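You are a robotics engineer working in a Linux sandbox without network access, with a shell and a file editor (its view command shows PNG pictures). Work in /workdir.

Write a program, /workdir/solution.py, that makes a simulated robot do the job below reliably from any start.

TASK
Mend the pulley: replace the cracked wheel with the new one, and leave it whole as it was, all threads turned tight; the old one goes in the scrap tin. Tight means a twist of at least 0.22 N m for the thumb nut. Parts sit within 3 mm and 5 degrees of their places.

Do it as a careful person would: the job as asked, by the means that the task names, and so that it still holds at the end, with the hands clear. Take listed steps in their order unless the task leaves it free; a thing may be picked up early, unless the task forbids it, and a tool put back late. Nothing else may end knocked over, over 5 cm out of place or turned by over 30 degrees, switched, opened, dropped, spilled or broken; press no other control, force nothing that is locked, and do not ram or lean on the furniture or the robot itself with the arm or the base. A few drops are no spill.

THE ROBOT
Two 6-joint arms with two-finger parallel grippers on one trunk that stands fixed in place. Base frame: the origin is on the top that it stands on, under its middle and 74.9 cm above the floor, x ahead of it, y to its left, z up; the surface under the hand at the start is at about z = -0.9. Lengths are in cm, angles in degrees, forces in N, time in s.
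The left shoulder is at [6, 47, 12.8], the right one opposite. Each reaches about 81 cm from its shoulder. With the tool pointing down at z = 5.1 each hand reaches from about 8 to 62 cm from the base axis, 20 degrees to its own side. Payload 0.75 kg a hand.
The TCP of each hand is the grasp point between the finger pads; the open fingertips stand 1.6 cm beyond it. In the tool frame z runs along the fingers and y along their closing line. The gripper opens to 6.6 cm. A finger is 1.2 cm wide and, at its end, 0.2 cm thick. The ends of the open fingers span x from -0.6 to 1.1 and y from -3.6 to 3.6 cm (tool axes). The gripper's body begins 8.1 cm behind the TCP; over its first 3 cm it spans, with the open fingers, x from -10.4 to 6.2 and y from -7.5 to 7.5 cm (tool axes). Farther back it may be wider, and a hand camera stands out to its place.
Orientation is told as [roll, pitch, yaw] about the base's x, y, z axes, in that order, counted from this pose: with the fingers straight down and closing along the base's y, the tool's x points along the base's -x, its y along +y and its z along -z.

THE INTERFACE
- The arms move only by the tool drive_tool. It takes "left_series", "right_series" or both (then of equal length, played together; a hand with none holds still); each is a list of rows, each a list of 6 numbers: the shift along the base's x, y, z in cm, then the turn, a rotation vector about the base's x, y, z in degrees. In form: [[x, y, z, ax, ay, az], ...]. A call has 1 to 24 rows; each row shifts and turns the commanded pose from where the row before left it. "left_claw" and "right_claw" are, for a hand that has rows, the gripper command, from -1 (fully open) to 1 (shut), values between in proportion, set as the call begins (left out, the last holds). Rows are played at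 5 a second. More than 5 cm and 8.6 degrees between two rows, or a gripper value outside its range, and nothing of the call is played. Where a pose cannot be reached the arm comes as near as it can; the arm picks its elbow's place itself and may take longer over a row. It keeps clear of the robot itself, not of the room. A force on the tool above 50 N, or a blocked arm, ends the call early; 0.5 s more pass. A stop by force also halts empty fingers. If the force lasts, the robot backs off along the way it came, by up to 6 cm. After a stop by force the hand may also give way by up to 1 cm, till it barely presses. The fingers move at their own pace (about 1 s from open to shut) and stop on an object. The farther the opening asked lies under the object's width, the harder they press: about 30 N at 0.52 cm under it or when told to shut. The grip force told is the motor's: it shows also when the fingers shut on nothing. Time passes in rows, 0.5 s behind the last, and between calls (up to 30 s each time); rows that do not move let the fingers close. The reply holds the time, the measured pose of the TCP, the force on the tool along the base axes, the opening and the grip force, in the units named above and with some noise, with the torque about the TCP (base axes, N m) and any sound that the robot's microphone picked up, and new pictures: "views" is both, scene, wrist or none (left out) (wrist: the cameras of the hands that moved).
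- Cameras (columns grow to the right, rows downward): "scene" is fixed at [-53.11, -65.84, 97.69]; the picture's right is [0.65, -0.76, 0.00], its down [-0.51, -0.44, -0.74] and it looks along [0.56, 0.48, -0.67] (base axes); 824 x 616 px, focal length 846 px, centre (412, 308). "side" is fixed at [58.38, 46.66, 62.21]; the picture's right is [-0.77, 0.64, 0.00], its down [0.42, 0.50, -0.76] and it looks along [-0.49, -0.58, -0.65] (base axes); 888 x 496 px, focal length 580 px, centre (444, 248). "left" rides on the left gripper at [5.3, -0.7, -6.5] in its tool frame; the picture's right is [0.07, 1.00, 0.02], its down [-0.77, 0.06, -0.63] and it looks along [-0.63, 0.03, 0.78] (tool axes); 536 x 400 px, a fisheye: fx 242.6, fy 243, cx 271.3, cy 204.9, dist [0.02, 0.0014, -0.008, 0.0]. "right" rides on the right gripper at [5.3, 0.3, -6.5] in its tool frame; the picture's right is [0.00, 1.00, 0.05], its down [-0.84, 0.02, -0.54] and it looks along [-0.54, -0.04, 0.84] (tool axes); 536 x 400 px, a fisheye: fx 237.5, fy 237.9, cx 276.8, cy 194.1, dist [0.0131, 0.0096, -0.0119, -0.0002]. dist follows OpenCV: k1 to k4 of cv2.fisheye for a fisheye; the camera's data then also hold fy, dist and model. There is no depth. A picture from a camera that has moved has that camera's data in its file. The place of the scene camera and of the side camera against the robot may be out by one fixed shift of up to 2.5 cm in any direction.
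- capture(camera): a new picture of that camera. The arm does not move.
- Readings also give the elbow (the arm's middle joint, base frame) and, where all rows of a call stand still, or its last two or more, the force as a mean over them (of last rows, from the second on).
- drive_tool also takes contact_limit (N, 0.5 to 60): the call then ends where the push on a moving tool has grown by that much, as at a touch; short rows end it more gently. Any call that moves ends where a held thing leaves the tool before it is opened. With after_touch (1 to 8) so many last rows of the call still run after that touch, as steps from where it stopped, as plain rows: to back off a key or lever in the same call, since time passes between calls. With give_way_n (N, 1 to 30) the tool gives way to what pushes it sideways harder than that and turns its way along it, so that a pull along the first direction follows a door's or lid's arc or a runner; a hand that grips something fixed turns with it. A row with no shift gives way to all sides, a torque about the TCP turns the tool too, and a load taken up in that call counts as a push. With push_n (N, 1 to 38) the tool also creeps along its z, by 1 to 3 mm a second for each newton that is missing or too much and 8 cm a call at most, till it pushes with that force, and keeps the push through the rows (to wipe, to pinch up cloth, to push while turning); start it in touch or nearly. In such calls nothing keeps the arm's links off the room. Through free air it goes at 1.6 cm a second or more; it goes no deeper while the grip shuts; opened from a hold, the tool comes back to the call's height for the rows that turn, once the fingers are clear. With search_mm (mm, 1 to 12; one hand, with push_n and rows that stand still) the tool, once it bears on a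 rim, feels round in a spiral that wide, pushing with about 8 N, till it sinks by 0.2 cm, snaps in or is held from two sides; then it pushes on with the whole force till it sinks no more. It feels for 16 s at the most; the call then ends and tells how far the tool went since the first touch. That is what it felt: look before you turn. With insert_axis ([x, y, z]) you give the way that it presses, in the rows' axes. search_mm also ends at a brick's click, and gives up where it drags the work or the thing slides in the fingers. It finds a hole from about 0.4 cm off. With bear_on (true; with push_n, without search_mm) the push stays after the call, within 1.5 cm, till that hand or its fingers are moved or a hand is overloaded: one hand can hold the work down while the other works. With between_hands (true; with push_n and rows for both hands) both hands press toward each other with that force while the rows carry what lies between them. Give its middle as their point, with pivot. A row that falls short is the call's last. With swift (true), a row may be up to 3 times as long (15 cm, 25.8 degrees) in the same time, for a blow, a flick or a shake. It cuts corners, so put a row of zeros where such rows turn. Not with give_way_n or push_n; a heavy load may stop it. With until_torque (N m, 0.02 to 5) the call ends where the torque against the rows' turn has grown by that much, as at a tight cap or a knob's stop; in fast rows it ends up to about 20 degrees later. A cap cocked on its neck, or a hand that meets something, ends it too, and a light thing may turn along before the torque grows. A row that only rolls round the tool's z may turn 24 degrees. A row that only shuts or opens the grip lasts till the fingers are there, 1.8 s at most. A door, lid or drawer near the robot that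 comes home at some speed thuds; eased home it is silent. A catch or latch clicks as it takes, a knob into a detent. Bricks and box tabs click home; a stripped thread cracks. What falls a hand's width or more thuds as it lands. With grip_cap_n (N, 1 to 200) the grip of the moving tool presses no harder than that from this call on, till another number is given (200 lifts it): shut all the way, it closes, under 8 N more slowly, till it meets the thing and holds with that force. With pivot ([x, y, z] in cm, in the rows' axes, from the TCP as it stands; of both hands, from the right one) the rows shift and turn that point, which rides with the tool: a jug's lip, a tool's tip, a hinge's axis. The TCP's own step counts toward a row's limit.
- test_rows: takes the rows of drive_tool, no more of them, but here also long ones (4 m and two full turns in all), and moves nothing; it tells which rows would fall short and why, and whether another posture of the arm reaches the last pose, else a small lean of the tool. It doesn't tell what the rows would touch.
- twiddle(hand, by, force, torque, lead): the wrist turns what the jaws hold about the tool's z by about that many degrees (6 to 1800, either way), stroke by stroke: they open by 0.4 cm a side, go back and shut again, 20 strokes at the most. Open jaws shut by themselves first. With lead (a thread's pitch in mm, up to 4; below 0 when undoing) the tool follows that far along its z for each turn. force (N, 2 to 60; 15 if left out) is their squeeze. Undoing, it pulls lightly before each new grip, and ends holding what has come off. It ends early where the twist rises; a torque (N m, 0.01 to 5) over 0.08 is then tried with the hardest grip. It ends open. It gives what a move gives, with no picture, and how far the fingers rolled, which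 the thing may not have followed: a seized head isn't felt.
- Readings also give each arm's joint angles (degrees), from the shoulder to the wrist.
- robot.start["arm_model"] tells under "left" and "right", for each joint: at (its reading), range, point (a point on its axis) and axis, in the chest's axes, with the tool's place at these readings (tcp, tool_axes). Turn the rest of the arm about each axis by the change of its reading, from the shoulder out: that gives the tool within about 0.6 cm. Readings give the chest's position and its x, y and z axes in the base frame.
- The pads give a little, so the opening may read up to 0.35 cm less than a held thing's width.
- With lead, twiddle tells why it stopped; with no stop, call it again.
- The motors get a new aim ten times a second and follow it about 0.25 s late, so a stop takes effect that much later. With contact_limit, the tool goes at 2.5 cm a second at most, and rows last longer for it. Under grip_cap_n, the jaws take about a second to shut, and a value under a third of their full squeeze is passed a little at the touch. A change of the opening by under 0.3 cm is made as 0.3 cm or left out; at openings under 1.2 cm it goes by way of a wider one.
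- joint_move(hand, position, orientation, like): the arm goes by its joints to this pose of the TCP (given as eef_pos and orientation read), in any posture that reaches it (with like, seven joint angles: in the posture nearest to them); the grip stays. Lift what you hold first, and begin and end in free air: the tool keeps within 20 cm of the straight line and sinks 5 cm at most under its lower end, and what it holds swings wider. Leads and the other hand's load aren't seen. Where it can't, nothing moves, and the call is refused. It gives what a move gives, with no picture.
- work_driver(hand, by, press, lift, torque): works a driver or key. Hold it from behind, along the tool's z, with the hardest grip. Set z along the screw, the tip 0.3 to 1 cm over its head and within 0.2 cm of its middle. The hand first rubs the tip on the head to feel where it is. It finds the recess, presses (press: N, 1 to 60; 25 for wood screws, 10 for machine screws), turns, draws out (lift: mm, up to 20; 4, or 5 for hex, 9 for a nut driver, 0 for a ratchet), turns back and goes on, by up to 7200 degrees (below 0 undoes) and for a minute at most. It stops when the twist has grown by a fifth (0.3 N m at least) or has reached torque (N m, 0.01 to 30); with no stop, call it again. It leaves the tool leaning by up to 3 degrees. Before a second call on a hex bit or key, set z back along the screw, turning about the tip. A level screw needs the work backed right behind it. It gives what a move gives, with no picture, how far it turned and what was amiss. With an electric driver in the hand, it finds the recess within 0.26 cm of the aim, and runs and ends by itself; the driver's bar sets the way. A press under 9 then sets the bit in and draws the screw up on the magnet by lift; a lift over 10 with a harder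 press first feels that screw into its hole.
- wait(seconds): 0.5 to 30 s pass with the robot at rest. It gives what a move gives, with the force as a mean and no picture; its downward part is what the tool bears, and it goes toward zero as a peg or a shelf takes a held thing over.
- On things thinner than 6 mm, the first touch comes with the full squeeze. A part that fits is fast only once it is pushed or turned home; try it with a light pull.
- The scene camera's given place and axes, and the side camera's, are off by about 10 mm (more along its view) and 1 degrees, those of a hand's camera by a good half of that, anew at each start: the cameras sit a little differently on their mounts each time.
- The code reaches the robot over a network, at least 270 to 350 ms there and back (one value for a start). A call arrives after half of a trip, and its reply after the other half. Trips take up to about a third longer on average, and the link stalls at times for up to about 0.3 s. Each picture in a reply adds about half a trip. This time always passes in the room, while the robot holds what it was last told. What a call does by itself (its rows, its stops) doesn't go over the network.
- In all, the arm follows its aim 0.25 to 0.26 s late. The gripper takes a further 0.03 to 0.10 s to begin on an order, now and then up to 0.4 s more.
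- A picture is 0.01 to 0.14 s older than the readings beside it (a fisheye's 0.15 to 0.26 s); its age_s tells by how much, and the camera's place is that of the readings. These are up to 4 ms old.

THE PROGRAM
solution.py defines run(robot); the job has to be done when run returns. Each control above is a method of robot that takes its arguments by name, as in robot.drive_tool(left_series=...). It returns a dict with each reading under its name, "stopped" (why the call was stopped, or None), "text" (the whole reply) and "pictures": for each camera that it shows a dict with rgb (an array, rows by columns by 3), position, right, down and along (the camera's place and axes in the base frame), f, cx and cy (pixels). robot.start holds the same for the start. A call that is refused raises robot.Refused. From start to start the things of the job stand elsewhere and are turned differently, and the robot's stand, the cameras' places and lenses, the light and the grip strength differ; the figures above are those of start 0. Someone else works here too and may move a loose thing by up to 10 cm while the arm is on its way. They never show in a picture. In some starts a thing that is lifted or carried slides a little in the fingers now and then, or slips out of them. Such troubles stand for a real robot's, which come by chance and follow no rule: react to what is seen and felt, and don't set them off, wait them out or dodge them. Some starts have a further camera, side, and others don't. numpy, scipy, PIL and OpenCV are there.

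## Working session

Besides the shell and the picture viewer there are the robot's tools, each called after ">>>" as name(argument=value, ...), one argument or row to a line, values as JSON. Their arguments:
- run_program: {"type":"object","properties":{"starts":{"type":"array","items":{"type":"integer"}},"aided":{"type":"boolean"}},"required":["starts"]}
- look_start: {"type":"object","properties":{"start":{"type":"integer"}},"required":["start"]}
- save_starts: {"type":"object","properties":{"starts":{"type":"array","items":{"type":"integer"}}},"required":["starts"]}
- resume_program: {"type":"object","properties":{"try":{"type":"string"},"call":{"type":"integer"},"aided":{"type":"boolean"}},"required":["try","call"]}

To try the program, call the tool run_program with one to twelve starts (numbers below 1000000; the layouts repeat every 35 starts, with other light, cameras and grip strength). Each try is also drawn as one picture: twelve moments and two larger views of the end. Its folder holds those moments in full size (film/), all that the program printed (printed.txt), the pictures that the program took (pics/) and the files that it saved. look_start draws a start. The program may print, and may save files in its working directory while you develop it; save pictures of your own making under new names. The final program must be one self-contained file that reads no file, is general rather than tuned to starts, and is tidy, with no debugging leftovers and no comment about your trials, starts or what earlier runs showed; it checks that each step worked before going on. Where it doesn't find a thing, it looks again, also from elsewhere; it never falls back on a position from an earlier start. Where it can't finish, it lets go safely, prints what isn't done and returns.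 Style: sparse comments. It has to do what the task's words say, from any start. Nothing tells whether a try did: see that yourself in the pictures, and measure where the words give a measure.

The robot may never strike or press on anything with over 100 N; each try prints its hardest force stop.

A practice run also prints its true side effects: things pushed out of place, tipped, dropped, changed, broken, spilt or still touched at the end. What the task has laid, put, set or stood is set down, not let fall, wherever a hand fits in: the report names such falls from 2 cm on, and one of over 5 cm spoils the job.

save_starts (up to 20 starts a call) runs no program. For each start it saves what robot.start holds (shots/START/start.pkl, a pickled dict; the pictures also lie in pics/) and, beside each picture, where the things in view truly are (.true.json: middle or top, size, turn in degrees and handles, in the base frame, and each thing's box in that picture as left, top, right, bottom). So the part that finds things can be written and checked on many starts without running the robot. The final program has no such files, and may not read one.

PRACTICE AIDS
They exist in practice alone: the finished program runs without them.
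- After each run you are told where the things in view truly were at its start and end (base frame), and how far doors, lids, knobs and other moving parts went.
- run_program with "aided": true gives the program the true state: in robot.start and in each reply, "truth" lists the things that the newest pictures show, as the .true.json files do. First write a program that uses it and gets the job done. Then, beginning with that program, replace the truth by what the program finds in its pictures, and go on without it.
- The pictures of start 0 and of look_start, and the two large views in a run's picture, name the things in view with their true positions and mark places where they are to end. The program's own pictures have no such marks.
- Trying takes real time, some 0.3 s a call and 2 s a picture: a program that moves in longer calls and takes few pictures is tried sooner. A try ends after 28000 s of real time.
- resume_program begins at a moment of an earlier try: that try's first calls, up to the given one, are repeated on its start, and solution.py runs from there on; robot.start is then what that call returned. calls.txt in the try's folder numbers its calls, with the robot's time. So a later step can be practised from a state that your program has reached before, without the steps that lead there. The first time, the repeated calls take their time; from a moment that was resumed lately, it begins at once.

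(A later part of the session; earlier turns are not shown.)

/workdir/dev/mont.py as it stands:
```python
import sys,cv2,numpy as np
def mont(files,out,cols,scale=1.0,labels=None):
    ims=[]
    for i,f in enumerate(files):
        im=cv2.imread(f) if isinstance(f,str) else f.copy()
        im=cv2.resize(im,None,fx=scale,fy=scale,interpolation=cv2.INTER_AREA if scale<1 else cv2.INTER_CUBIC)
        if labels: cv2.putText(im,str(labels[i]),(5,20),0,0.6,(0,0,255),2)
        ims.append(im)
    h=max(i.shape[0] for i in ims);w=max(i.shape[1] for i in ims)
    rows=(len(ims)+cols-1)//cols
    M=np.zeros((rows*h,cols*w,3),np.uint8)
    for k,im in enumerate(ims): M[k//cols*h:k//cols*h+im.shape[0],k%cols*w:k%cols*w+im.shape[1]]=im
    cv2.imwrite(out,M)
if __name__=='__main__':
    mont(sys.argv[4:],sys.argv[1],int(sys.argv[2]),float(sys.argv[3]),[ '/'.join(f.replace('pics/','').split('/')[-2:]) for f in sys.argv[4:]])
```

View /workdir/pics/m1.jpg

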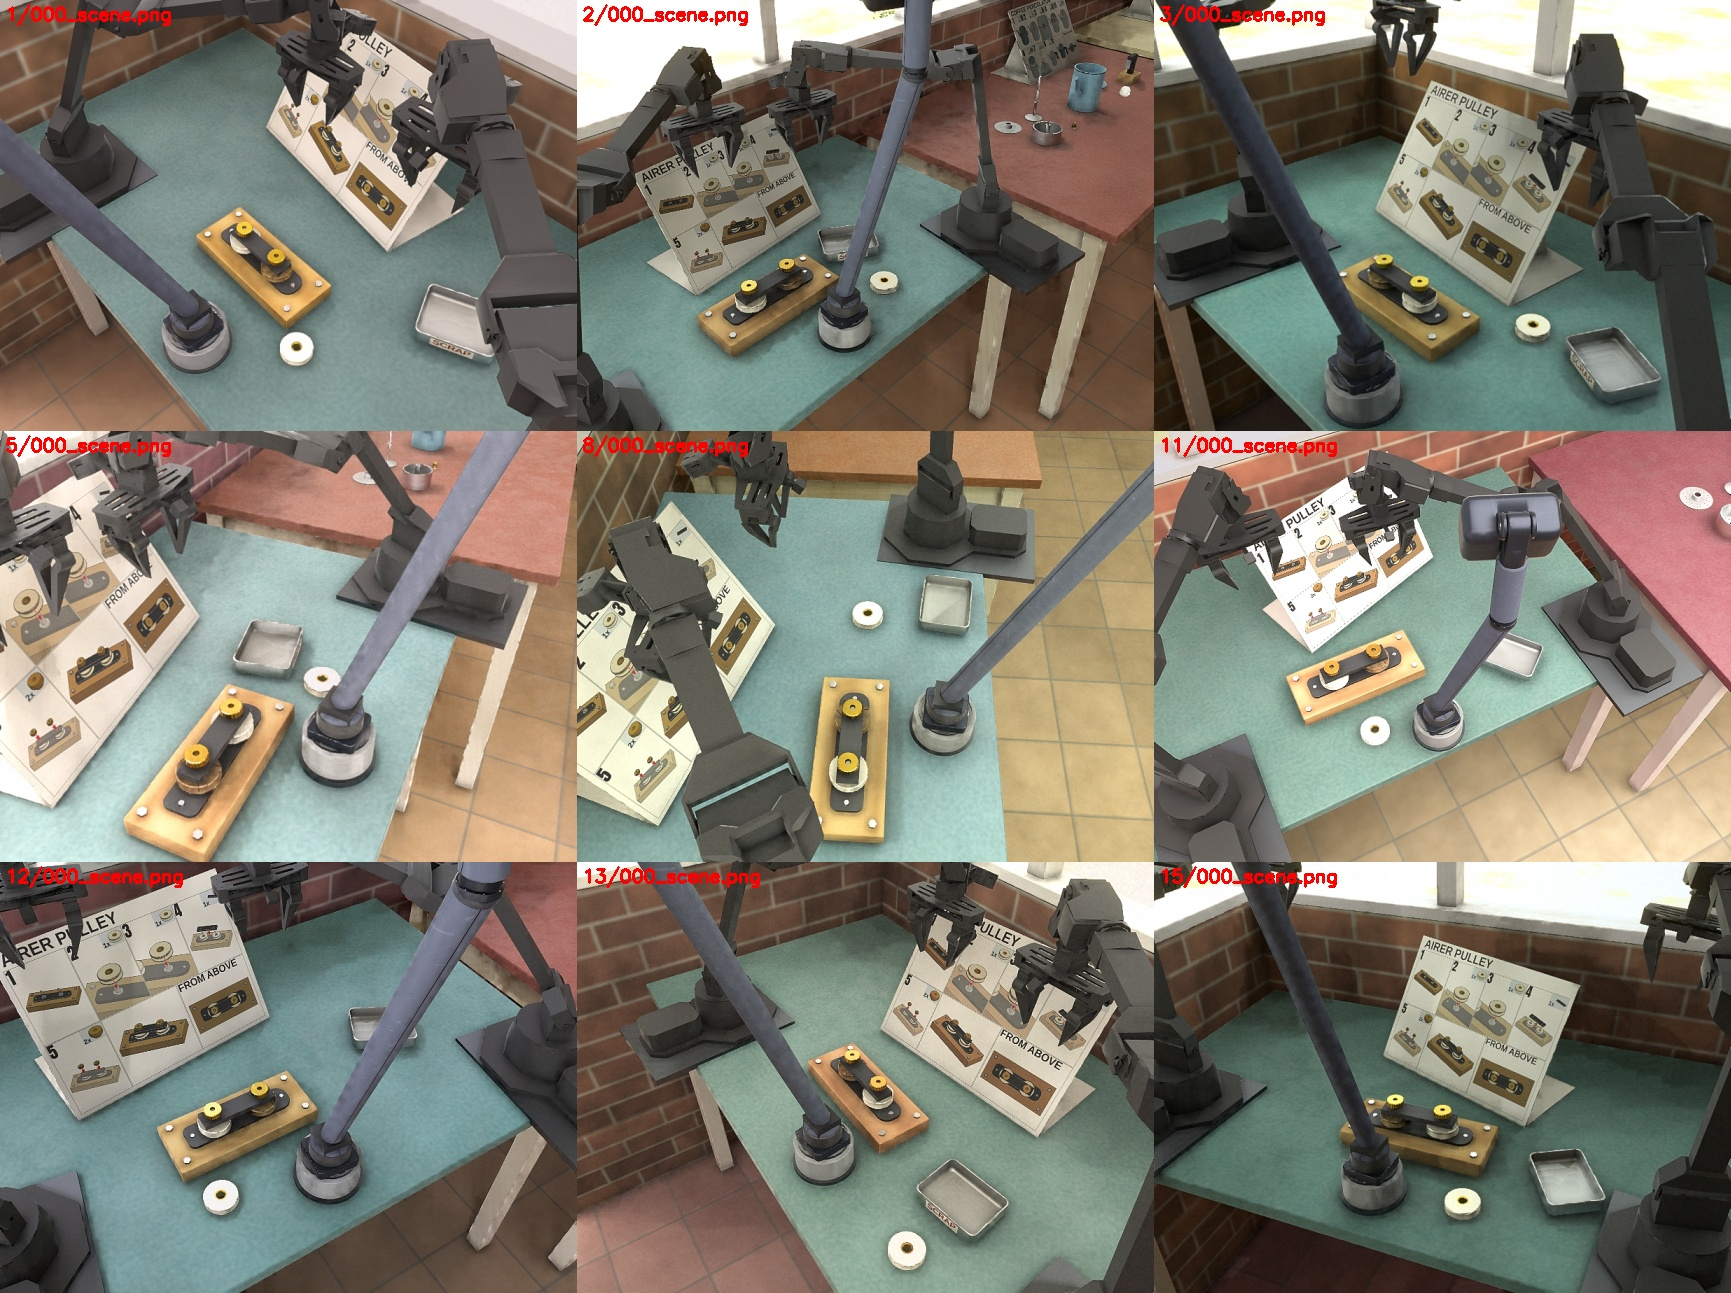

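View /workdir/pics/m2.jpg

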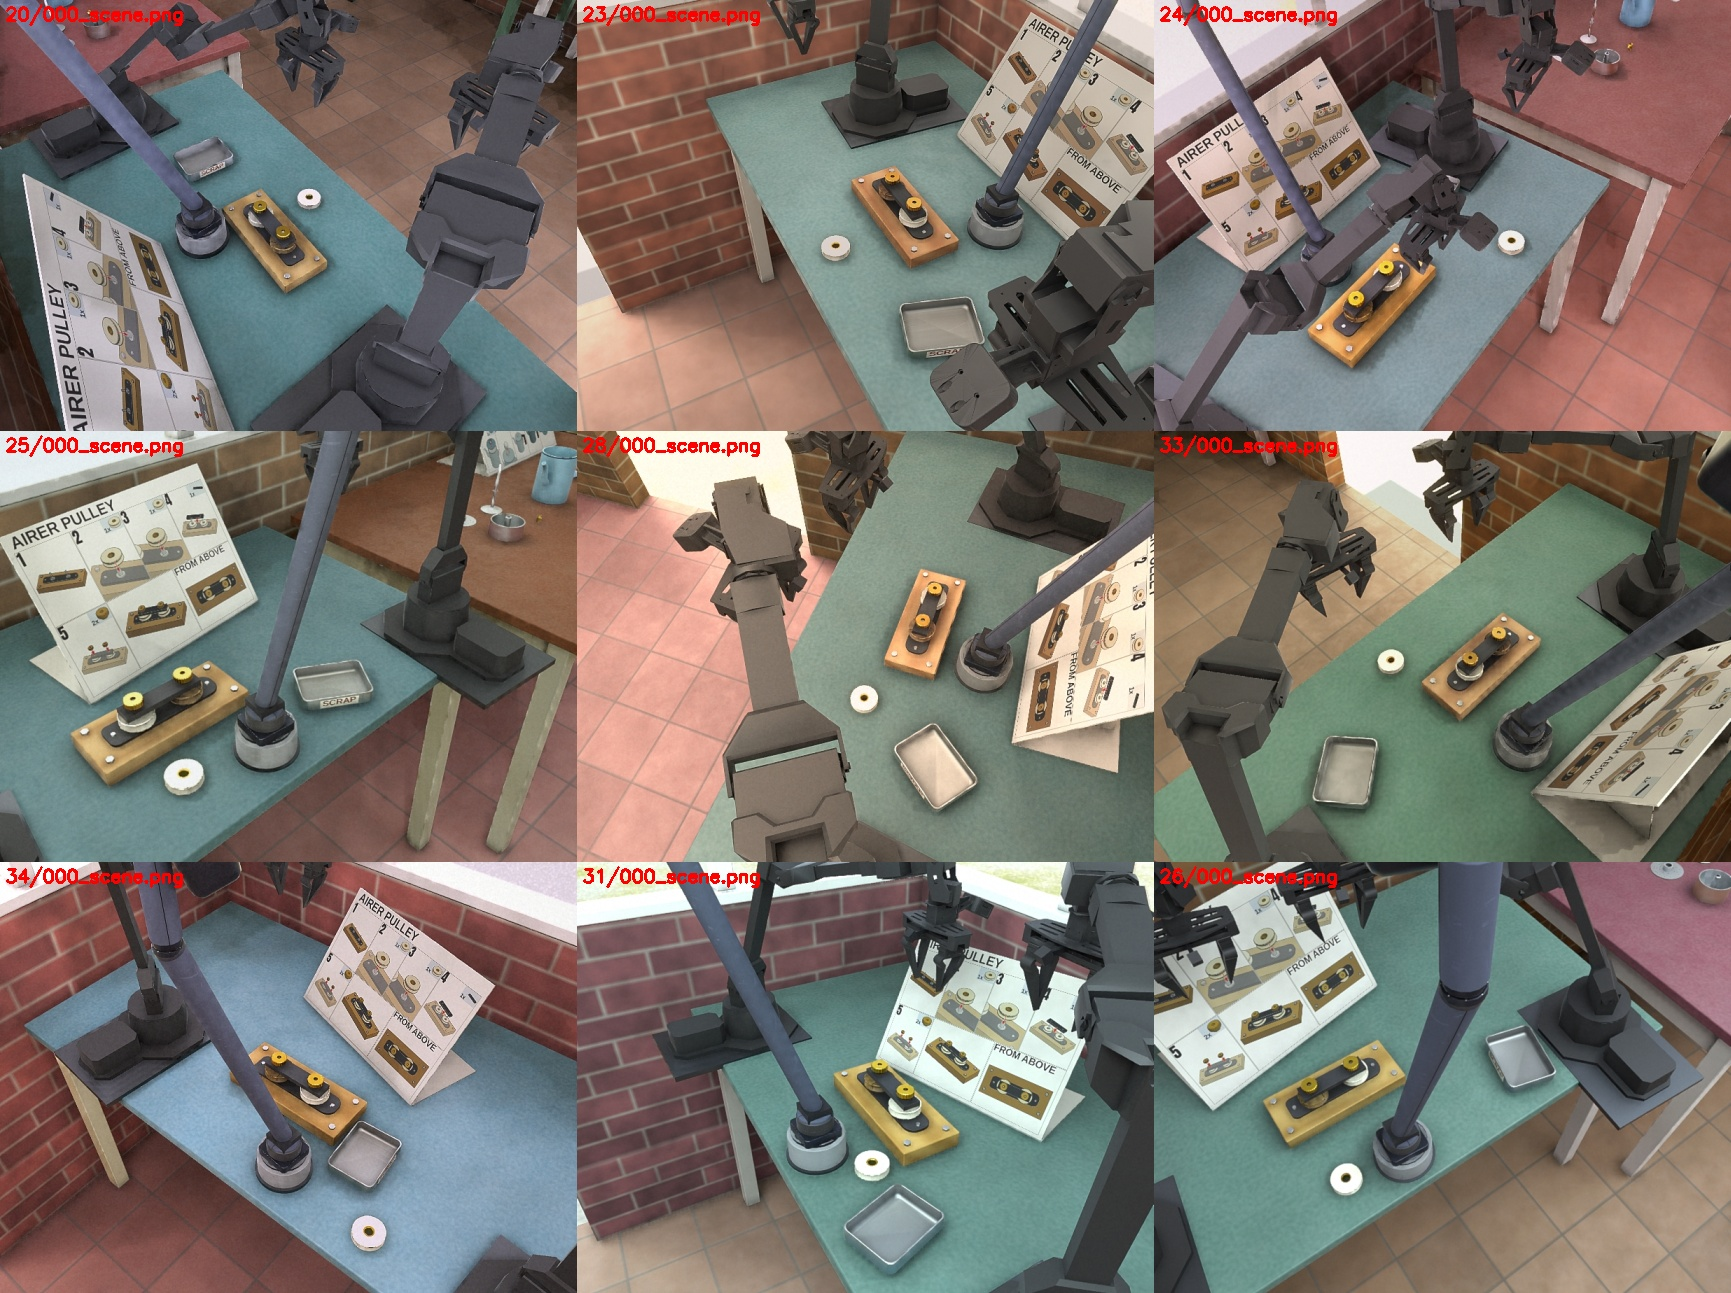

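```bash
cd /workdir; cat > dev/z.py <<'E'
import json,cv2,sys
sys.path.insert(0,'dev')
from mont import mont
ims=[];lab=[]
for i,c in [(5,'scene'),(8,'scene'),(10,'scene'),(25,'scene'),(3,'scene'),(0,'side'),(1,'side'),(2,'side'),(31,'scene')]:
    t=json.load(open(f'shots/{i}/pics/000_{c}.true.json'))['things']
    b=[x['box'] for x in t if x['name']=='pulley strap']
    if not b: continue
    b=b[0]
    im=cv2.imread(f'shots/{i}/pics/000_{c}.png')
    cx,cy=(b[0]+b[2])//2,(b[1]+b[3])//2
    ims.append(cv2.getRectSubPix(im,(180,140),(cx,cy+5)));lab.append(f'{i}{c}')
mont(ims,'pics/z.jpg',3,3,lab)
E
python3 dev/z.py;  python3 dev/mont.py pics/m2.jpg 3 0.65 $(for i in 1 2 3 4 20 23 24 25 28 33 34 31; do echo shots/$i/pics/000_side.png; done)
```

```text
(no output)
```

View /workdir/pics/z.jpg

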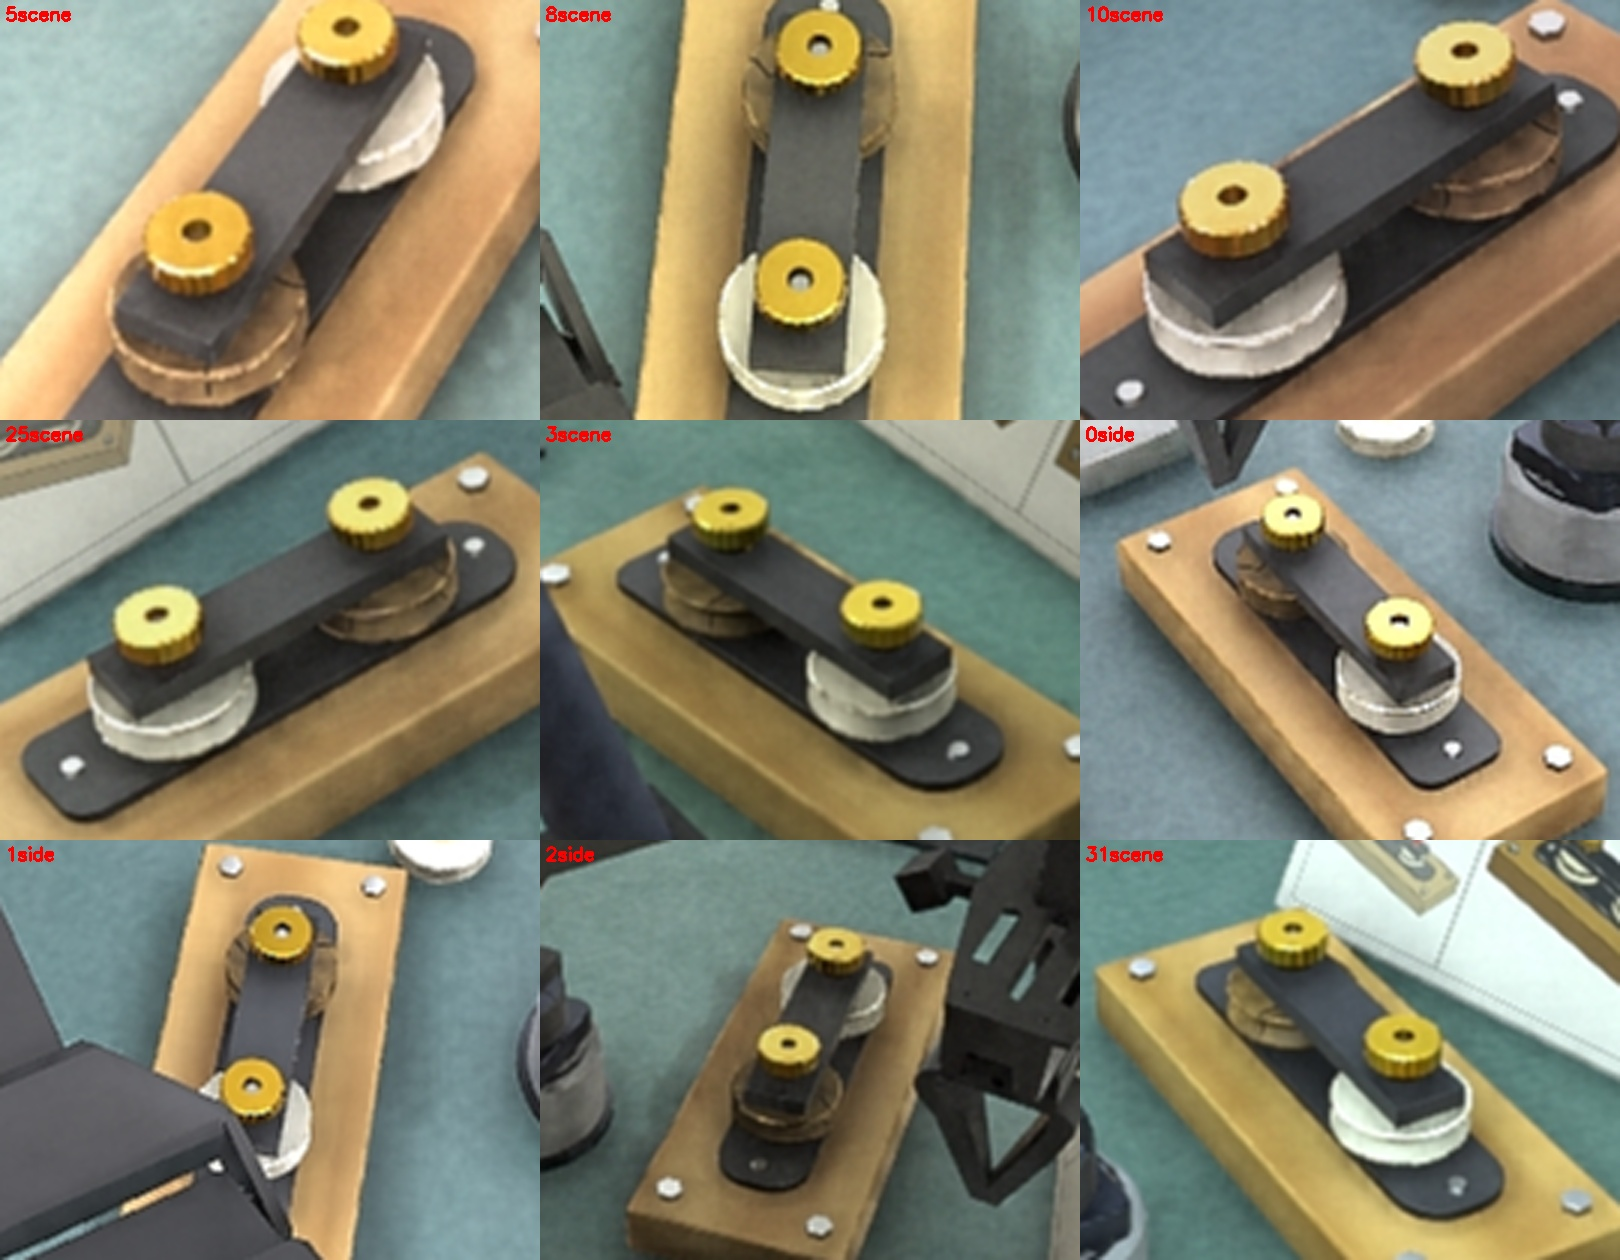

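View /workdir/pics/m2.jpg

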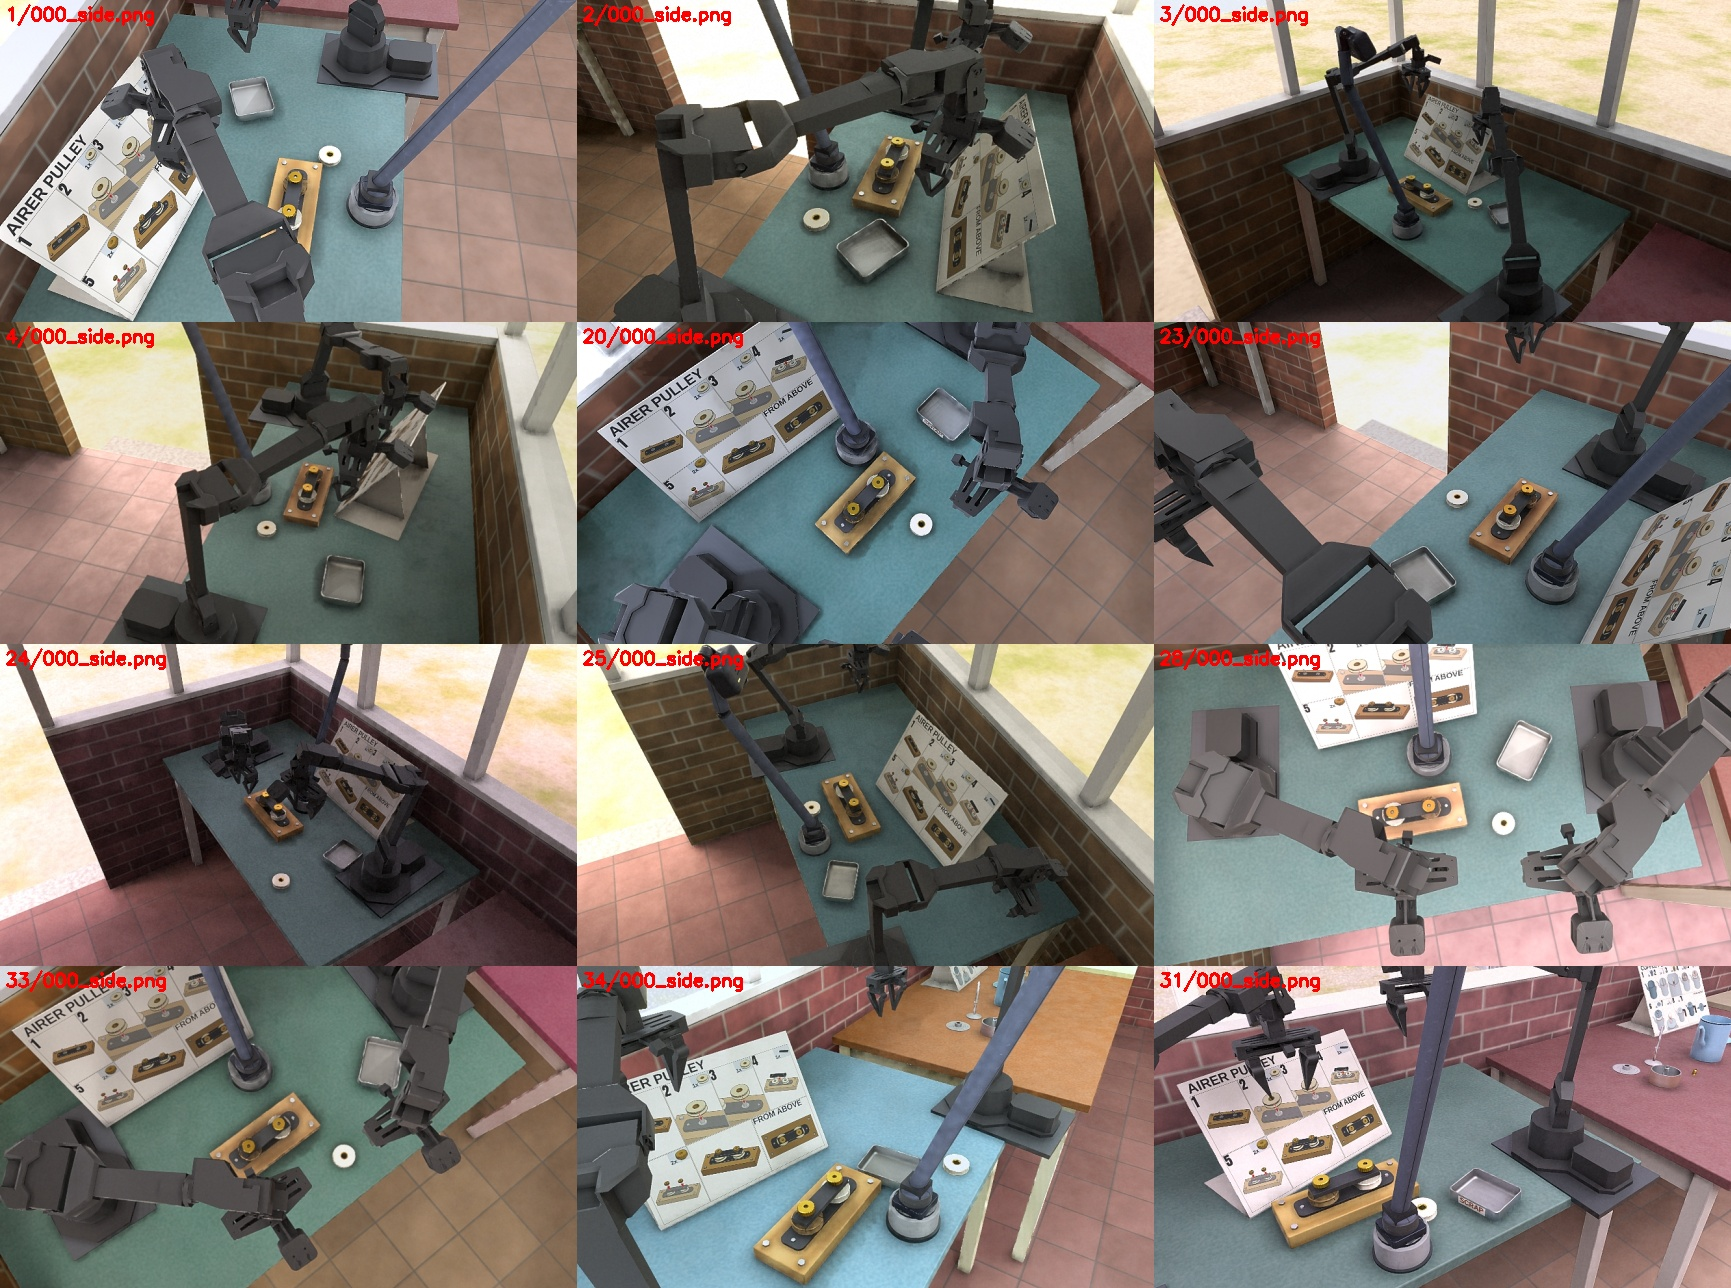

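```bash
cd /workdir; cat > dev/base.py <<'E'
import numpy as np, pickle, time
from scipy.spatial.transform import Rotation as Rot
R0=np.diag([-1.,1,-1])
class Log:
    def __init__(s,robot):
        s.r=robot; s.start=robot.start; s.Refused=robot.Refused; s.log=[('start',{},robot.start)]; s.last=robot.start
    def __getattr__(s,n):
        f=getattr(s.r,n)
        def g(**k):
            o=f(**k); s.log.append((n,k,o))
            if 'left_eef_pos' in o: s.last=o
            return o
        return g
    def save(s):
        pickle.dump(s.log,open('log.pkl','wb'))
def pose(o,h):
    return np.array(o[h+'_eef_pos'],float), Rot.from_euler('xyz',o[h+'_orientation'],degrees=True)
def short(o,h):
    return f"t={o['time']} p={o[h+'_eef_pos']} o={o[h+'_orientation']} F={o[h+'_force']} T={o[h+'_wrist_torque']} w={o[h+'_gripper_width']} g={o[h+'_gripper_force']} q={o[h+'_joint angles']} stop={o['stopped']}"
def rel(r,h,d,rv=(0,0,0),step=2.5,ang=8,still=0,**k):
    d=np.array(d,float);rv=np.array(rv,float)
    n=max(1,int(np.ceil(max(np.linalg.norm(d)/step,np.linalg.norm(rv)/ang))))
    rows=[list(np.r_[d,rv]/n)]*n+[[0]*6]*still
    while rows:
        kk=dict(k)
        if len(rows)>24: kk.pop('views',None)
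        o=r.drive_tool(**{h+'_series':rows[:24]},**kk); rows=rows[24:]
    print(np.round(d,2),np.round(rv,1),short(o,h))
    return o
def go(r,h,p,e,**k):
    p0,r0=pose(r.last,h)
    rv=(Rot.from_euler('xyz',e,degrees=True)*r0.inv()).as_rotvec(degrees=True)
    return rel(r,h,np.array(p)-p0,rv,**k)
E
cat dev/base.py > solution.py; cat >> solution.py <<'E'
def run(robot):
    r=Log(robot)
    try:
        h='left'
        o=go(r,h,[18,0.2,20],[0,0,0],views='wrist')
        print(o['text']); print({k:v for k,v in o.items() if k not in('text','pictures')})
        for i in range(3): rel(r,h,[0,0,0])
        for i in range(6): rel(r,h,[0.1,0,0])
        for i in range(6): rel(r,h,[-0.1,0,0])
        for i in range(6): rel(r,h,[0,0,0.1])
        for i in range(6): rel(r,h,[0,0,-0.1])
        for i in range(6): rel(r,h,[0,0.1,0])
        for i in range(6): rel(r,h,[0,-0.1,0])
        go(r,h,[18,0.2,14],[0,0,0],views='both')
        go(r,h,[18.5,4.8,11],[0,0,0],views='wrist')
        go(r,h,[18.5,4.8,11],[0,0,-45],views='wrist')
        go(r,h,[18.5,4.8,11],[0,0,-90],views='wrist')
        go(r,h,[18.5,4.8,11],[0,0,-135],views='wrist',left_claw=0)
        go(r,h,[18.5,4.8,11],[0,0,-179],views='both',left_claw=1)
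    finally:
        r.save()
E
```

```text
(no output)
```

>>> run_program(
  starts=[0],
  aided=true,
)

```text
start 0: the program ran to its end; ended at 54 s after 46 calls; force stops 0; side effects: none; picture: runs/003_start0/film.png
truly, at the start (base frame, cm): wheel middle [18.5, 4.8, 3.9], turned -97.0 degrees; wheel middle [2.1, -14.7, -0.2], turned -59.0 degrees; pulley strap middle [18.0, 0.2, 5.4], turned -97.0 degrees; thumb nut middle [18.5, 4.8, 6.8], turned -97.0 degrees; thumb nut middle [17.4, -4.3, 6.8], turned -97.0 degrees; cracked wheel middle [17.4, -4.3, 3.9], turned -97.0 degrees; scrap tin top [14.3, -25.1, -0.6], turned -7.0 degrees; leaflet middle [45.5, 0.9, 12.6], turned -109.0 degrees; scrap tin middle [14.3, -25.1, 0.4], turned -7.0 degrees
truly, at the end (base frame, cm): wheel middle [18.5, 4.8, 3.9], turned -97.0 degrees; wheel middle [2.1, -14.7, -0.2], turned -59.0 degrees; pulley strap middle [18.0, 0.2, 5.4], turned -97.0 degrees; thumb nut middle [18.5, 4.8, 6.8], turned -97.0 degrees; thumb nut middle [17.4, -4.3, 6.8], turned -97.0 degrees; cracked wheel middle [17.4, -4.3, 3.9], turned -97.0 degrees; scrap tin top [14.3, -25.1, -0.6], turned -7.0 degrees; leaflet middle [45.5, 0.9, 12.6], turned -109.0 degrees; scrap tin middle [14.3, -25.1, 0.4], turned -7.0 degrees
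0.6, -0.1, 94.6, 75.6] stop=None
[0.  0.1 0. ] [0. 0. 0.] t=35.6 p=[17.89, 0.72, 19.5] o=[0.5, -0.1, 0.0] F=[2.4, -13.0, 2.9] T=[0.12, 0.07, 0.03] w=6.6 g=0.1 q=[75.6, 24.9, 0.0, 61.3, -0.1, 94.3, 75.6] stop=None
[ 0.  -0.1  0. ] [0. 0. 0.] t=36.8 p=[17.88, 0.76, 19.5] o=[0.6, 0.0, 0.0] F=[-0.5, 0.2, -2.6] T=[-0.09, 0.07, 0.01] w=6.6 g=0.1 q=[75.6, 24.9, 0.0, 61.3, -0.1, 94.4, 75.6] stop=None
[ 0.  -0.1  0. ] [0. 0. 0.] t=37.9 p=[17.91, 0.72, 19.61] o=[0.6, 0.0, 0.0] F=[-1.1, 3.3, -3.7] T=[-0.14, 0.06, 0.04] w=6.6 g=0.2 q=[75.6, 24.9, 0.0, 61.1, -0.1, 94.5, 75.6] stop=None
[ 0.  -0.1  0. ] [0. 0. 0.] t=38.9 p=[17.91, 0.68, 19.8] o=[0.3, -0.1, 0.0] F=[-1.6, 5.4, -3.9] T=[-0.14, 0.05, -0.02] w=6.6 g=0.1 q=[75.6, 24.9, 0.0, 60.8, -0.1, 94.7, 75.6] stop=None
[ 0.  -0.1  0. ] [0. 0. 0.] t=39.9 p=[17.93, 0.59, 19.99] o=[0.1, -0.2, 0.0] F=[-1.9, 7.9, -4.0] T=[-0.12, 0.04, 0.01] w=6.6 g=0.0 q=[75.6, 24.9, 0.0, 60.4, -0.1, 94.8, 75.6] stop=None
[ 0.  -0.1  0. ] [0. 0. 0.] t=40.9 p=[17.93, 0.58, 20.02] o=[0.1, -0.2, 0.0] F=[-1.5, 8.1, -3.2] T=[-0.06, 0.06, -0.05] w=6.6 g=0.1 q=[75.6, 24.9, 0.0, 60.3, -0.1, 94.8, 75.6] stop=None
[ 0.  -0.1  0. ] [0. 0. 0.] t=41.9 p=[17.96, 0.46, 20.32] o=[-0.2, -0.2, 0.0] F=[-2.8, 10.3, -3.9] T=[-0.08, 0.04, -0.03] w=6.6 g=0.1 q=[75.6, 25.0, 0.0, 59.6, -0.1, 95.1, 75.6] stop=None
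[ 0.04 -0.26 -6.32] [0.2 0.2 0. ] t=43.4 p=[17.97, 0.09, 14.49] o=[-0.4, -0.2, 0.0] F=[-0.2, -0.9, 2.2] T=[0.11, -0.07, -0.05] w=6.6 g=0.0 q=[75.7, 25.7, 0.0, 69.6, 0.0, 84.2, 75.7] stop=None
[ 0.53  4.71 -3.49] [0.4 0.2 0. ] t=45.1 p=[18.25, 4.75, 10.1] o=[1.2, 0.2, 0.0] F=[2.1, -9.9, -1.1] T=[0.08, 0.1, 0.14] w=6.6 g=0.0 q=[73.8, 19.8, 0.0, 87.6, 0.0, 73.8, 73.8] stop=None
[0.25 0.05 0.9 ] [ -1.2   0.3 -45. ] t=47.3 p=[18.34, 5.16, 10.53] o=[-0.9, 1.9, -45.0] F=[-0.2, -1.7, -4.5] T=[-0.1, -0.1, 0.11] w=6.6 g=0.0 q=[72.8, 19.0, 0.0, 88.0, 1.8, 74.4, 27.2] stop=None
[ 0.16 -0.36  0.47] [ -1.4  -1.6 -45. ] t=49.5 p=[18.63, 4.78, 11.15] o=[-1.6, 0.0, -89.8] F=[-0.8, 0.3, -3.7] T=[-0.07, -0.07, 0.09] w=6.6 g=0.0 q=[72.7, 18.9, 0.0, 86.8, 1.6, 74.8, -17.6] stop=None
[-0.13  0.02 -0.15] [ -0.6  -1.5 -45.2] t=51.7 p=[18.59, 4.68, 11.24] o=[-1.2, -1.5, -134.9] F=[-1.0, -0.2, -2.5] T=[0.03, -0.07, 0.06] w=3.28 g=0.1 q=[72.6, 18.9, 0.0, 86.7, 1.9, 74.8, -62.9] stop=None
[-0.09  0.12 -0.24] [ -0.5  -1.9 -44.1] t=53.9 p=[18.91, 4.68, 11.23] o=[0.2, -1.0, -178.5] F=[1.7, -7.4, 1.9] T=[0.07, 0.06, 0.08] w=0.0 g=23.6 q=[72.6, 18.9, 0.0, 86.6, 1.1, 74.5, -106.2] stop=None
```

```bash
cd /workdir; ls runs/003_start0 runs/003_start0/pics; cut -c1-200 runs/003_start0/printed.txt | sed 's/ w=6.6 g=0..//; s/ stop=None//' | head -56; python3 dev/mont.py pics/m.jpg 3 1.1 runs/003_start0/pics/*left.png
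```

```text
runs/003_start0:
calls.txt
film
film.png
log.pkl
pics
printed.txt
solution.py

runs/003_start0/pics:
000_left.json
000_left.png
000_right.json
000_right.png
000_scene.json
000_scene.png
000_side.json
000_side.png
001_left.json
001_left.png
049_left.json
049_left.png
049_scene.json
049_scene.png
050_left.json
050_left.png
051_left.json
051_left.png
052_left.json
052_left.png
054_left.json
054_left.png
055_left.json
055_left.png
055_scene.json
055_scene.png
[-10.64  -1.98  -3.21] [-1.2 -0.6  0.4] t=1.7 p=[18.05, 0.2, 19.48] o=[0.9, 0.1, -0.3] F=[3.4, -13.3, 3.2] T=[0.08, 0.05, -0.07] q=[75.6, 26.6, 0.0, 58.7, 0.0, 95.6, 75.3]
time: 1.7
left_eef_pos: [18.05, 0.2, 19.48]
left_orientation: [0.9, 0.1, -0.3]
left_force: [3.4, -13.3, 3.2]
left_wrist_torque: [0.08, 0.05, -0.07]
left_gripper_width: 6.6
left_gripper_force: 0.2
left_joint angles: [75.6, 26.6, 0.0, 58.7, 0.0, 95.6, 75.3]
left_elbow: [10.7, 28.8, 36.99]
right_eef_pos: [32.2, -31.0, 28.34]
right_orientation: [-0.5, 1.0, 0.1]
right_force: [-0.3, -0.1, 0.6]
right_wrist_torque: [-0.07, -0.01, -0.05]
right_gripper_width: 6.6
right_gripper_force: 0.0
right_joint angles: [31.3, -8.5, 0.0, 89.0, 0.1, 100.6, 31.2]
right_elbow: [7.3, -46.21, 43.41]
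left joints allow a turn about the tool's z of: [250.0, -100.0]
chest position: [0.01, 0.0, 12.8]
chest axes: [[1.0, 0.0, 0.0], [0.0, 1.0, 0.0], [0.0, 0.0, 1.0]]
{'stopped': None, 'time': 1.7, 'left_eef_pos': [18.05, 0.2, 19.48], 'left_orientation': [0.9, 0.1, -0.3], 'left_force': [3.4, -13.3, 3.2], 'left_wrist_torque': [0.08, 0.05, -0.07], 'left_gripper_width
[0. 0. 0.] [0. 0. 0.] t=2.9 p=[18.05, 0.2, 19.48] o=[0.9, 0.1, -0.1] F=[3.7, -10.6, 2.0] T=[0.12, 0.06, -0.08] q=[75.6, 26.6, 0.0, 58.7, 0.0, 95.6, 75.4]
[0. 0. 0.] [0. 0. 0.] t=3.9 p=[18.05, 0.2, 19.48] o=[0.9, 0.1, -0.1] F=[3.6, -10.8, 2.6] T=[0.08, 0.02, -0.08] q=[75.6, 26.6, 0.0, 58.7, 0.0, 95.6, 75.4]
[0. 0. 0.] [0. 0. 0.] t=4.9 p=[18.05, 0.2, 19.48] o=[0.9, 0.1, -0.1] F=[2.4, -11.0, 2.2] T=[0.08, 0.06, -0.11] q=[75.6, 26.6, 0.0, 58.7, 0.0, 95.6, 75.4]
[0.1 0.  0. ] [0. 0. 0.] t=5.9 p=[18.02, 0.22, 19.4] o=[0.9, 0.1, -0.1] F=[1.1, -6.1, -0.9] T=[-0.14, 0.0, -0.04] q=[75.6, 26.6, 0.0, 58.8, 0.0, 95.6, 75.4]
[0.1 0.  0. ] [0. 0. 0.] t=7.0 p=[18.02, 0.22, 19.4] o=[0.9, 0.1, -0.1] F=[1.2, -4.3, 0.3] T=[-0.06, 0.01, 0.05] q=[75.6, 26.6, 0.0, 58.8, 0.0, 95.6, 75.4]
[0.1 0.  0. ] [0. 0. 0.] t=8.0 p=[18.02, 0.22, 19.4] o=[0.9, 0.1, -0.1] F=[2.1, -4.9, -1.0] T=[-0.09, 0.02, 0.04] q=[75.6, 26.6, 0.0, 58.8, 0.0, 95.6, 75.4]
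[0.1 0.  0. ] [0. 0. 0.] t=9.0 p=[18.17, 0.24, 19.4] o=[0.9, 0.2, 0.1] F=[-0.5, -1.5, -2.2] T=[-0.12, -0.01, 0.1] q=[75.4, 26.6, 0.0, 58.8, 0.0, 95.6, 75.4]
[0.1 0.  0. ] [0. 0. 0.] t=10.0 p=[18.2, 0.27, 19.4] o=[1.0, 0.2, 0.0] F=[-1.4, 1.6, -4.0] T=[-0.14, -0.01, 0.05] q=[75.4, 26.6, 0.0, 58.8, 0.0, 95.6, 75.4]
[0.1 0.  0. ] [0. 0. 0.] t=11.0 p=[18.25, 0.26, 19.42] o=[1.0, 0.2, 0.0] F=[-0.6, 0.2, -3.0] T=[-0.08, -0.01, 0.1] q=[75.3, 26.6, 0.0, 58.8, 0.0, 95.6, 75.3]
[-0.1  0.   0. ] [0. 0. 0.] t=12.0 p=[18.29, 0.27, 19.44] o=[1.0, 0.2, 0.0] F=[-1.2, 2.3, -3.2] T=[-0.13, 0.01, 0.04] q=[75.3, 26.6, 0.0, 58.8, 0.0, 95.7, 75.3]
[-0.1  0.   0. ] [0. 0. 0.] t=13.1 p=[18.29, 0.27, 19.44] o=[1.0, 0.2, 0.0] F=[-0.2, -0.6, -2.8] T=[-0.06, -0.02, -0.01] q=[75.3, 26.6, 0.0, 58.8, 0.0, 95.7, 75.3]
[-0.1  0.   0. ] [0. 0. 0.] t=14.1 p=[18.29, 0.27, 19.44] o=[1.0, 0.2, 0.0] F=[1.4, -4.5, -1.9] T=[-0.01, 0.01, -0.01] q=[75.3, 26.6, 0.0, 58.8, 0.0, 95.7, 75.3]
[-0.1  0.   0. ] [0. 0. 0.] t=15.1 p=[18.29, 0.27, 19.44] o=[1.0, 0.2, 0.0] F=[0.9, -4.4, -0.9] T=[-0.01, 0.04, -0.06] q=[75.3, 26.6, 0.0, 58.8, 0.0, 95.7, 75.3]
[-0.1  0.   0. ] [0. 0. 0.] t=16.1 p=[18.29, 0.27, 19.44] o=[1.0, 0.2, 0.0] F=[2.0, -7.4, 0.5] T=[0.04, 0.02, -0.1] q=[75.3, 26.6, 0.0, 58.8, 0.0, 95.7, 75.3]
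[-0.1  0.   0. ] [0. 0. 0.] t=17.1 p=[18.25, 0.26, 19.47] o=[0.9, 0.1, 0.0] F=[3.6, -12.7, 4.1] T=[0.09, 0.03, -0.1] q=[75.4, 26.5, 0.0, 58.8, 0.0, 95.6, 75.3]
[0.  0.  0.1] [0. 0. 0.] t=18.4 p=[18.21, 0.29, 19.49] o=[0.9, 0.1, 0.1] F=[3.1, -9.2, 1.1] T=[0.07, 0.09, -0.09] q=[75.4, 26.5, 0.0, 58.8, -0.1, 95.6, 75.4]
[0.  0.  0.1] [0. 0. 0.] t=19.4 p=[18.21, 0.23, 19.6] o=[0.6, 0.0, 0.0] F=[1.3, -6.2, -0.4] T=[-0.07, 0.07, -0.07] q=[75.4, 26.3, 0.0, 58.9, -0.1, 95.4, 75.4]
[0.  0.  0.1] [0. 0. 0.] t=20.4 p=[18.2, 0.28, 19.61] o=[0.7, 0.0, 0.0] F=[1.2, -2.4, -1.9] T=[-0.13, 0.06, -0.07] q=[75.4, 26.3, 0.0, 58.9, -0.1, 95.5, 75.4]
[0.  0.  0.1] [0. 0. 0.] t=21.4 p=[18.12, 0.36, 19.6] o=[0.9, 0.0, 0.0] F=[0.2, -0.7, -3.3] T=[-0.15, 0.05, -0.11] q=[75.5, 26.3, 0.0, 58.9, -0.1, 95.7, 75.5]
[0.  0.  0.1] [0. 0. 0.] t=22.4 p=[18.13, 0.36, 19.73] o=[0.9, 0.0, 0.0] F=[0.1, 1.8, -3.4] T=[-0.13, 0.04, -0.1] q=[75.5, 26.3, 0.0, 58.7, -0.1, 95.9, 75.5]
[0.  0.  0.1] [0. 0. 0.] t=23.4 p=[18.14, 0.33, 19.9] o=[0.8, 0.0, 0.0] F=[0.8, 1.4, -3.8] T=[-0.14, 0.06, -0.11] q=[75.5, 26.3, 0.0, 58.3, -0.1, 96.2, 75.5]
[ 0.   0.  -0.1] [0. 0. 0.] t=24.4 p=[18.14, 0.33, 19.9] o=[0.8, 0.0, 0.0] F=[0.2, 2.3, -4.2] T=[-0.07, 0.05, -0.08] q=[75.5, 26.3, 0.0, 58.3, -0.1, 96.2, 75.5]
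[ 0.   0.  -0.1] [0. 0. 0.] t=25.4 p=[18.14, 0.33, 19.9] o=[0.8, 0.0, 0.0] F=[1.6, -3.8, -0.9] T=[0.07, 0.11, -0.04] q=[75.5, 26.3, 0.0, 58.3, -0.1, 96.2, 75.5]
[ 0.   0.  -0.1] [0. 0. 0.] t=26.5 p=[18.14, 0.22, 19.84] o=[0.5, -0.1, 0.0] F=[5.2, -12.6, 3.9] T=[0.14, 0.1, -0.09] q=[75.5, 26.3, 0.0, 58.5, -0.1, 95.7, 75.5]
[ 0.   0.  -0.1] [0. 0. 0.] t=27.5 p=[18.06, 0.21, 19.7] o=[0.5, -0.1, 0.0] F=[3.9, -13.0, 3.5] T=[0.1, 0.09, -0.1] q=[75.6, 26.3, 0.0, 58.8, -0.1, 95.5, 75.6]
[ 0.   0.  -0.1] [0. 0. 0.] t=28.5 p=[18.05, 0.17, 19.65] o=[0.4, -0.1, 0.0] F=[3.3, -12.0, 3.5] T=[0.07, 0.1, -0.05] q=[75.6, 26.3, 0.0, 58.9, -0.1, 95.3, 75.6]
[ 0.   0.  -0.1] [0. 0. 0.] t=29.5 p=[18.03, 0.16, 19.64] o=[0.4, -0.1, 0.0] F=[3.5, -11.5, 3.6] T=[0.09, 0.09, -0.08] q=[75.6, 26.3, 0.0, 58.9, -0.1, 95.3, 75.6]
[0.  0.1 0. ] [0. 0. 0.] t=30.5 p=[18.01, 0.21, 19.49] o=[0.5, 0.0, 0.0] F=[3.1, -13.4, 3.1] T=[0.1, 0.07, -0.07] q=[75.6, 26.2, 0.0, 59.3, -0.1, 95.0, 75.6]
[0.  0.1 0. ] [0. 0. 0.] t=31.6 p=[18.0, 0.32, 19.55] o=[0.5, -0.1, 0.0] F=[2.9, -13.5, 3.9] T=[0.1, 0.09, -0.03] q=[75.6, 25.9, 0.0, 59.7, -0.1, 94.9, 75.6]
[0.  0.1 0. ] [0. 0. 0.] t=32.6 p=[17.97, 0.45, 19.54] o=[0.5, -0.1, 0.0] F=[2.9, -11.8, 2.8] T=[0.08, 0.09, -0.03] q=[75.6, 25.6, 0.0, 60.2, -0.1, 94.7, 75.6]
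[0.  0.1 0. ] [0. 0. 0.] t=33.6 p=[17.94, 0.55, 19.6] o=[0.5, -0.1, 0.0] F=[2.8, -14.0, 3.9] T=[0.11, 0.08, -0.05] q=[75.6, 25.3, 0.0, 60.4, -0.1, 94.7, 75.6]
[0.  0.1 0. ] [0. 0. 0.] t=34.6 p=[17.93, 0.57, 19.55] o=[0.5, -0.1, 0.0] F=[2.4, -14.1, 3.7] T=[0.12, 0.09, -0.02] q=[75.6, 25.3, 0.0, 60.6, -0.1, 94.6, 75.6]
[0.  0.1 0. ] [0. 0. 0.] t=35.6 p=[17.89, 0.72, 19.5] o=[0.5, -0.1, 0.0] F=[2.4, -13.0, 2.9] T=[0.12, 0.07, 0.03] q=[75.6, 24.9, 0.0, 61.3, -0.1, 94.3, 75.6]
[ 0.  -0.1  0. ] [0. 0. 0.] t=36.8 p=[17.88, 0.76, 19.5] o=[0.6, 0.0, 0.0] F=[-0.5, 0.2, -2.6] T=[-0.09, 0.07, 0.01] q=[75.6, 24.9, 0.0, 61.3, -0.1, 94.4, 75.6]
```

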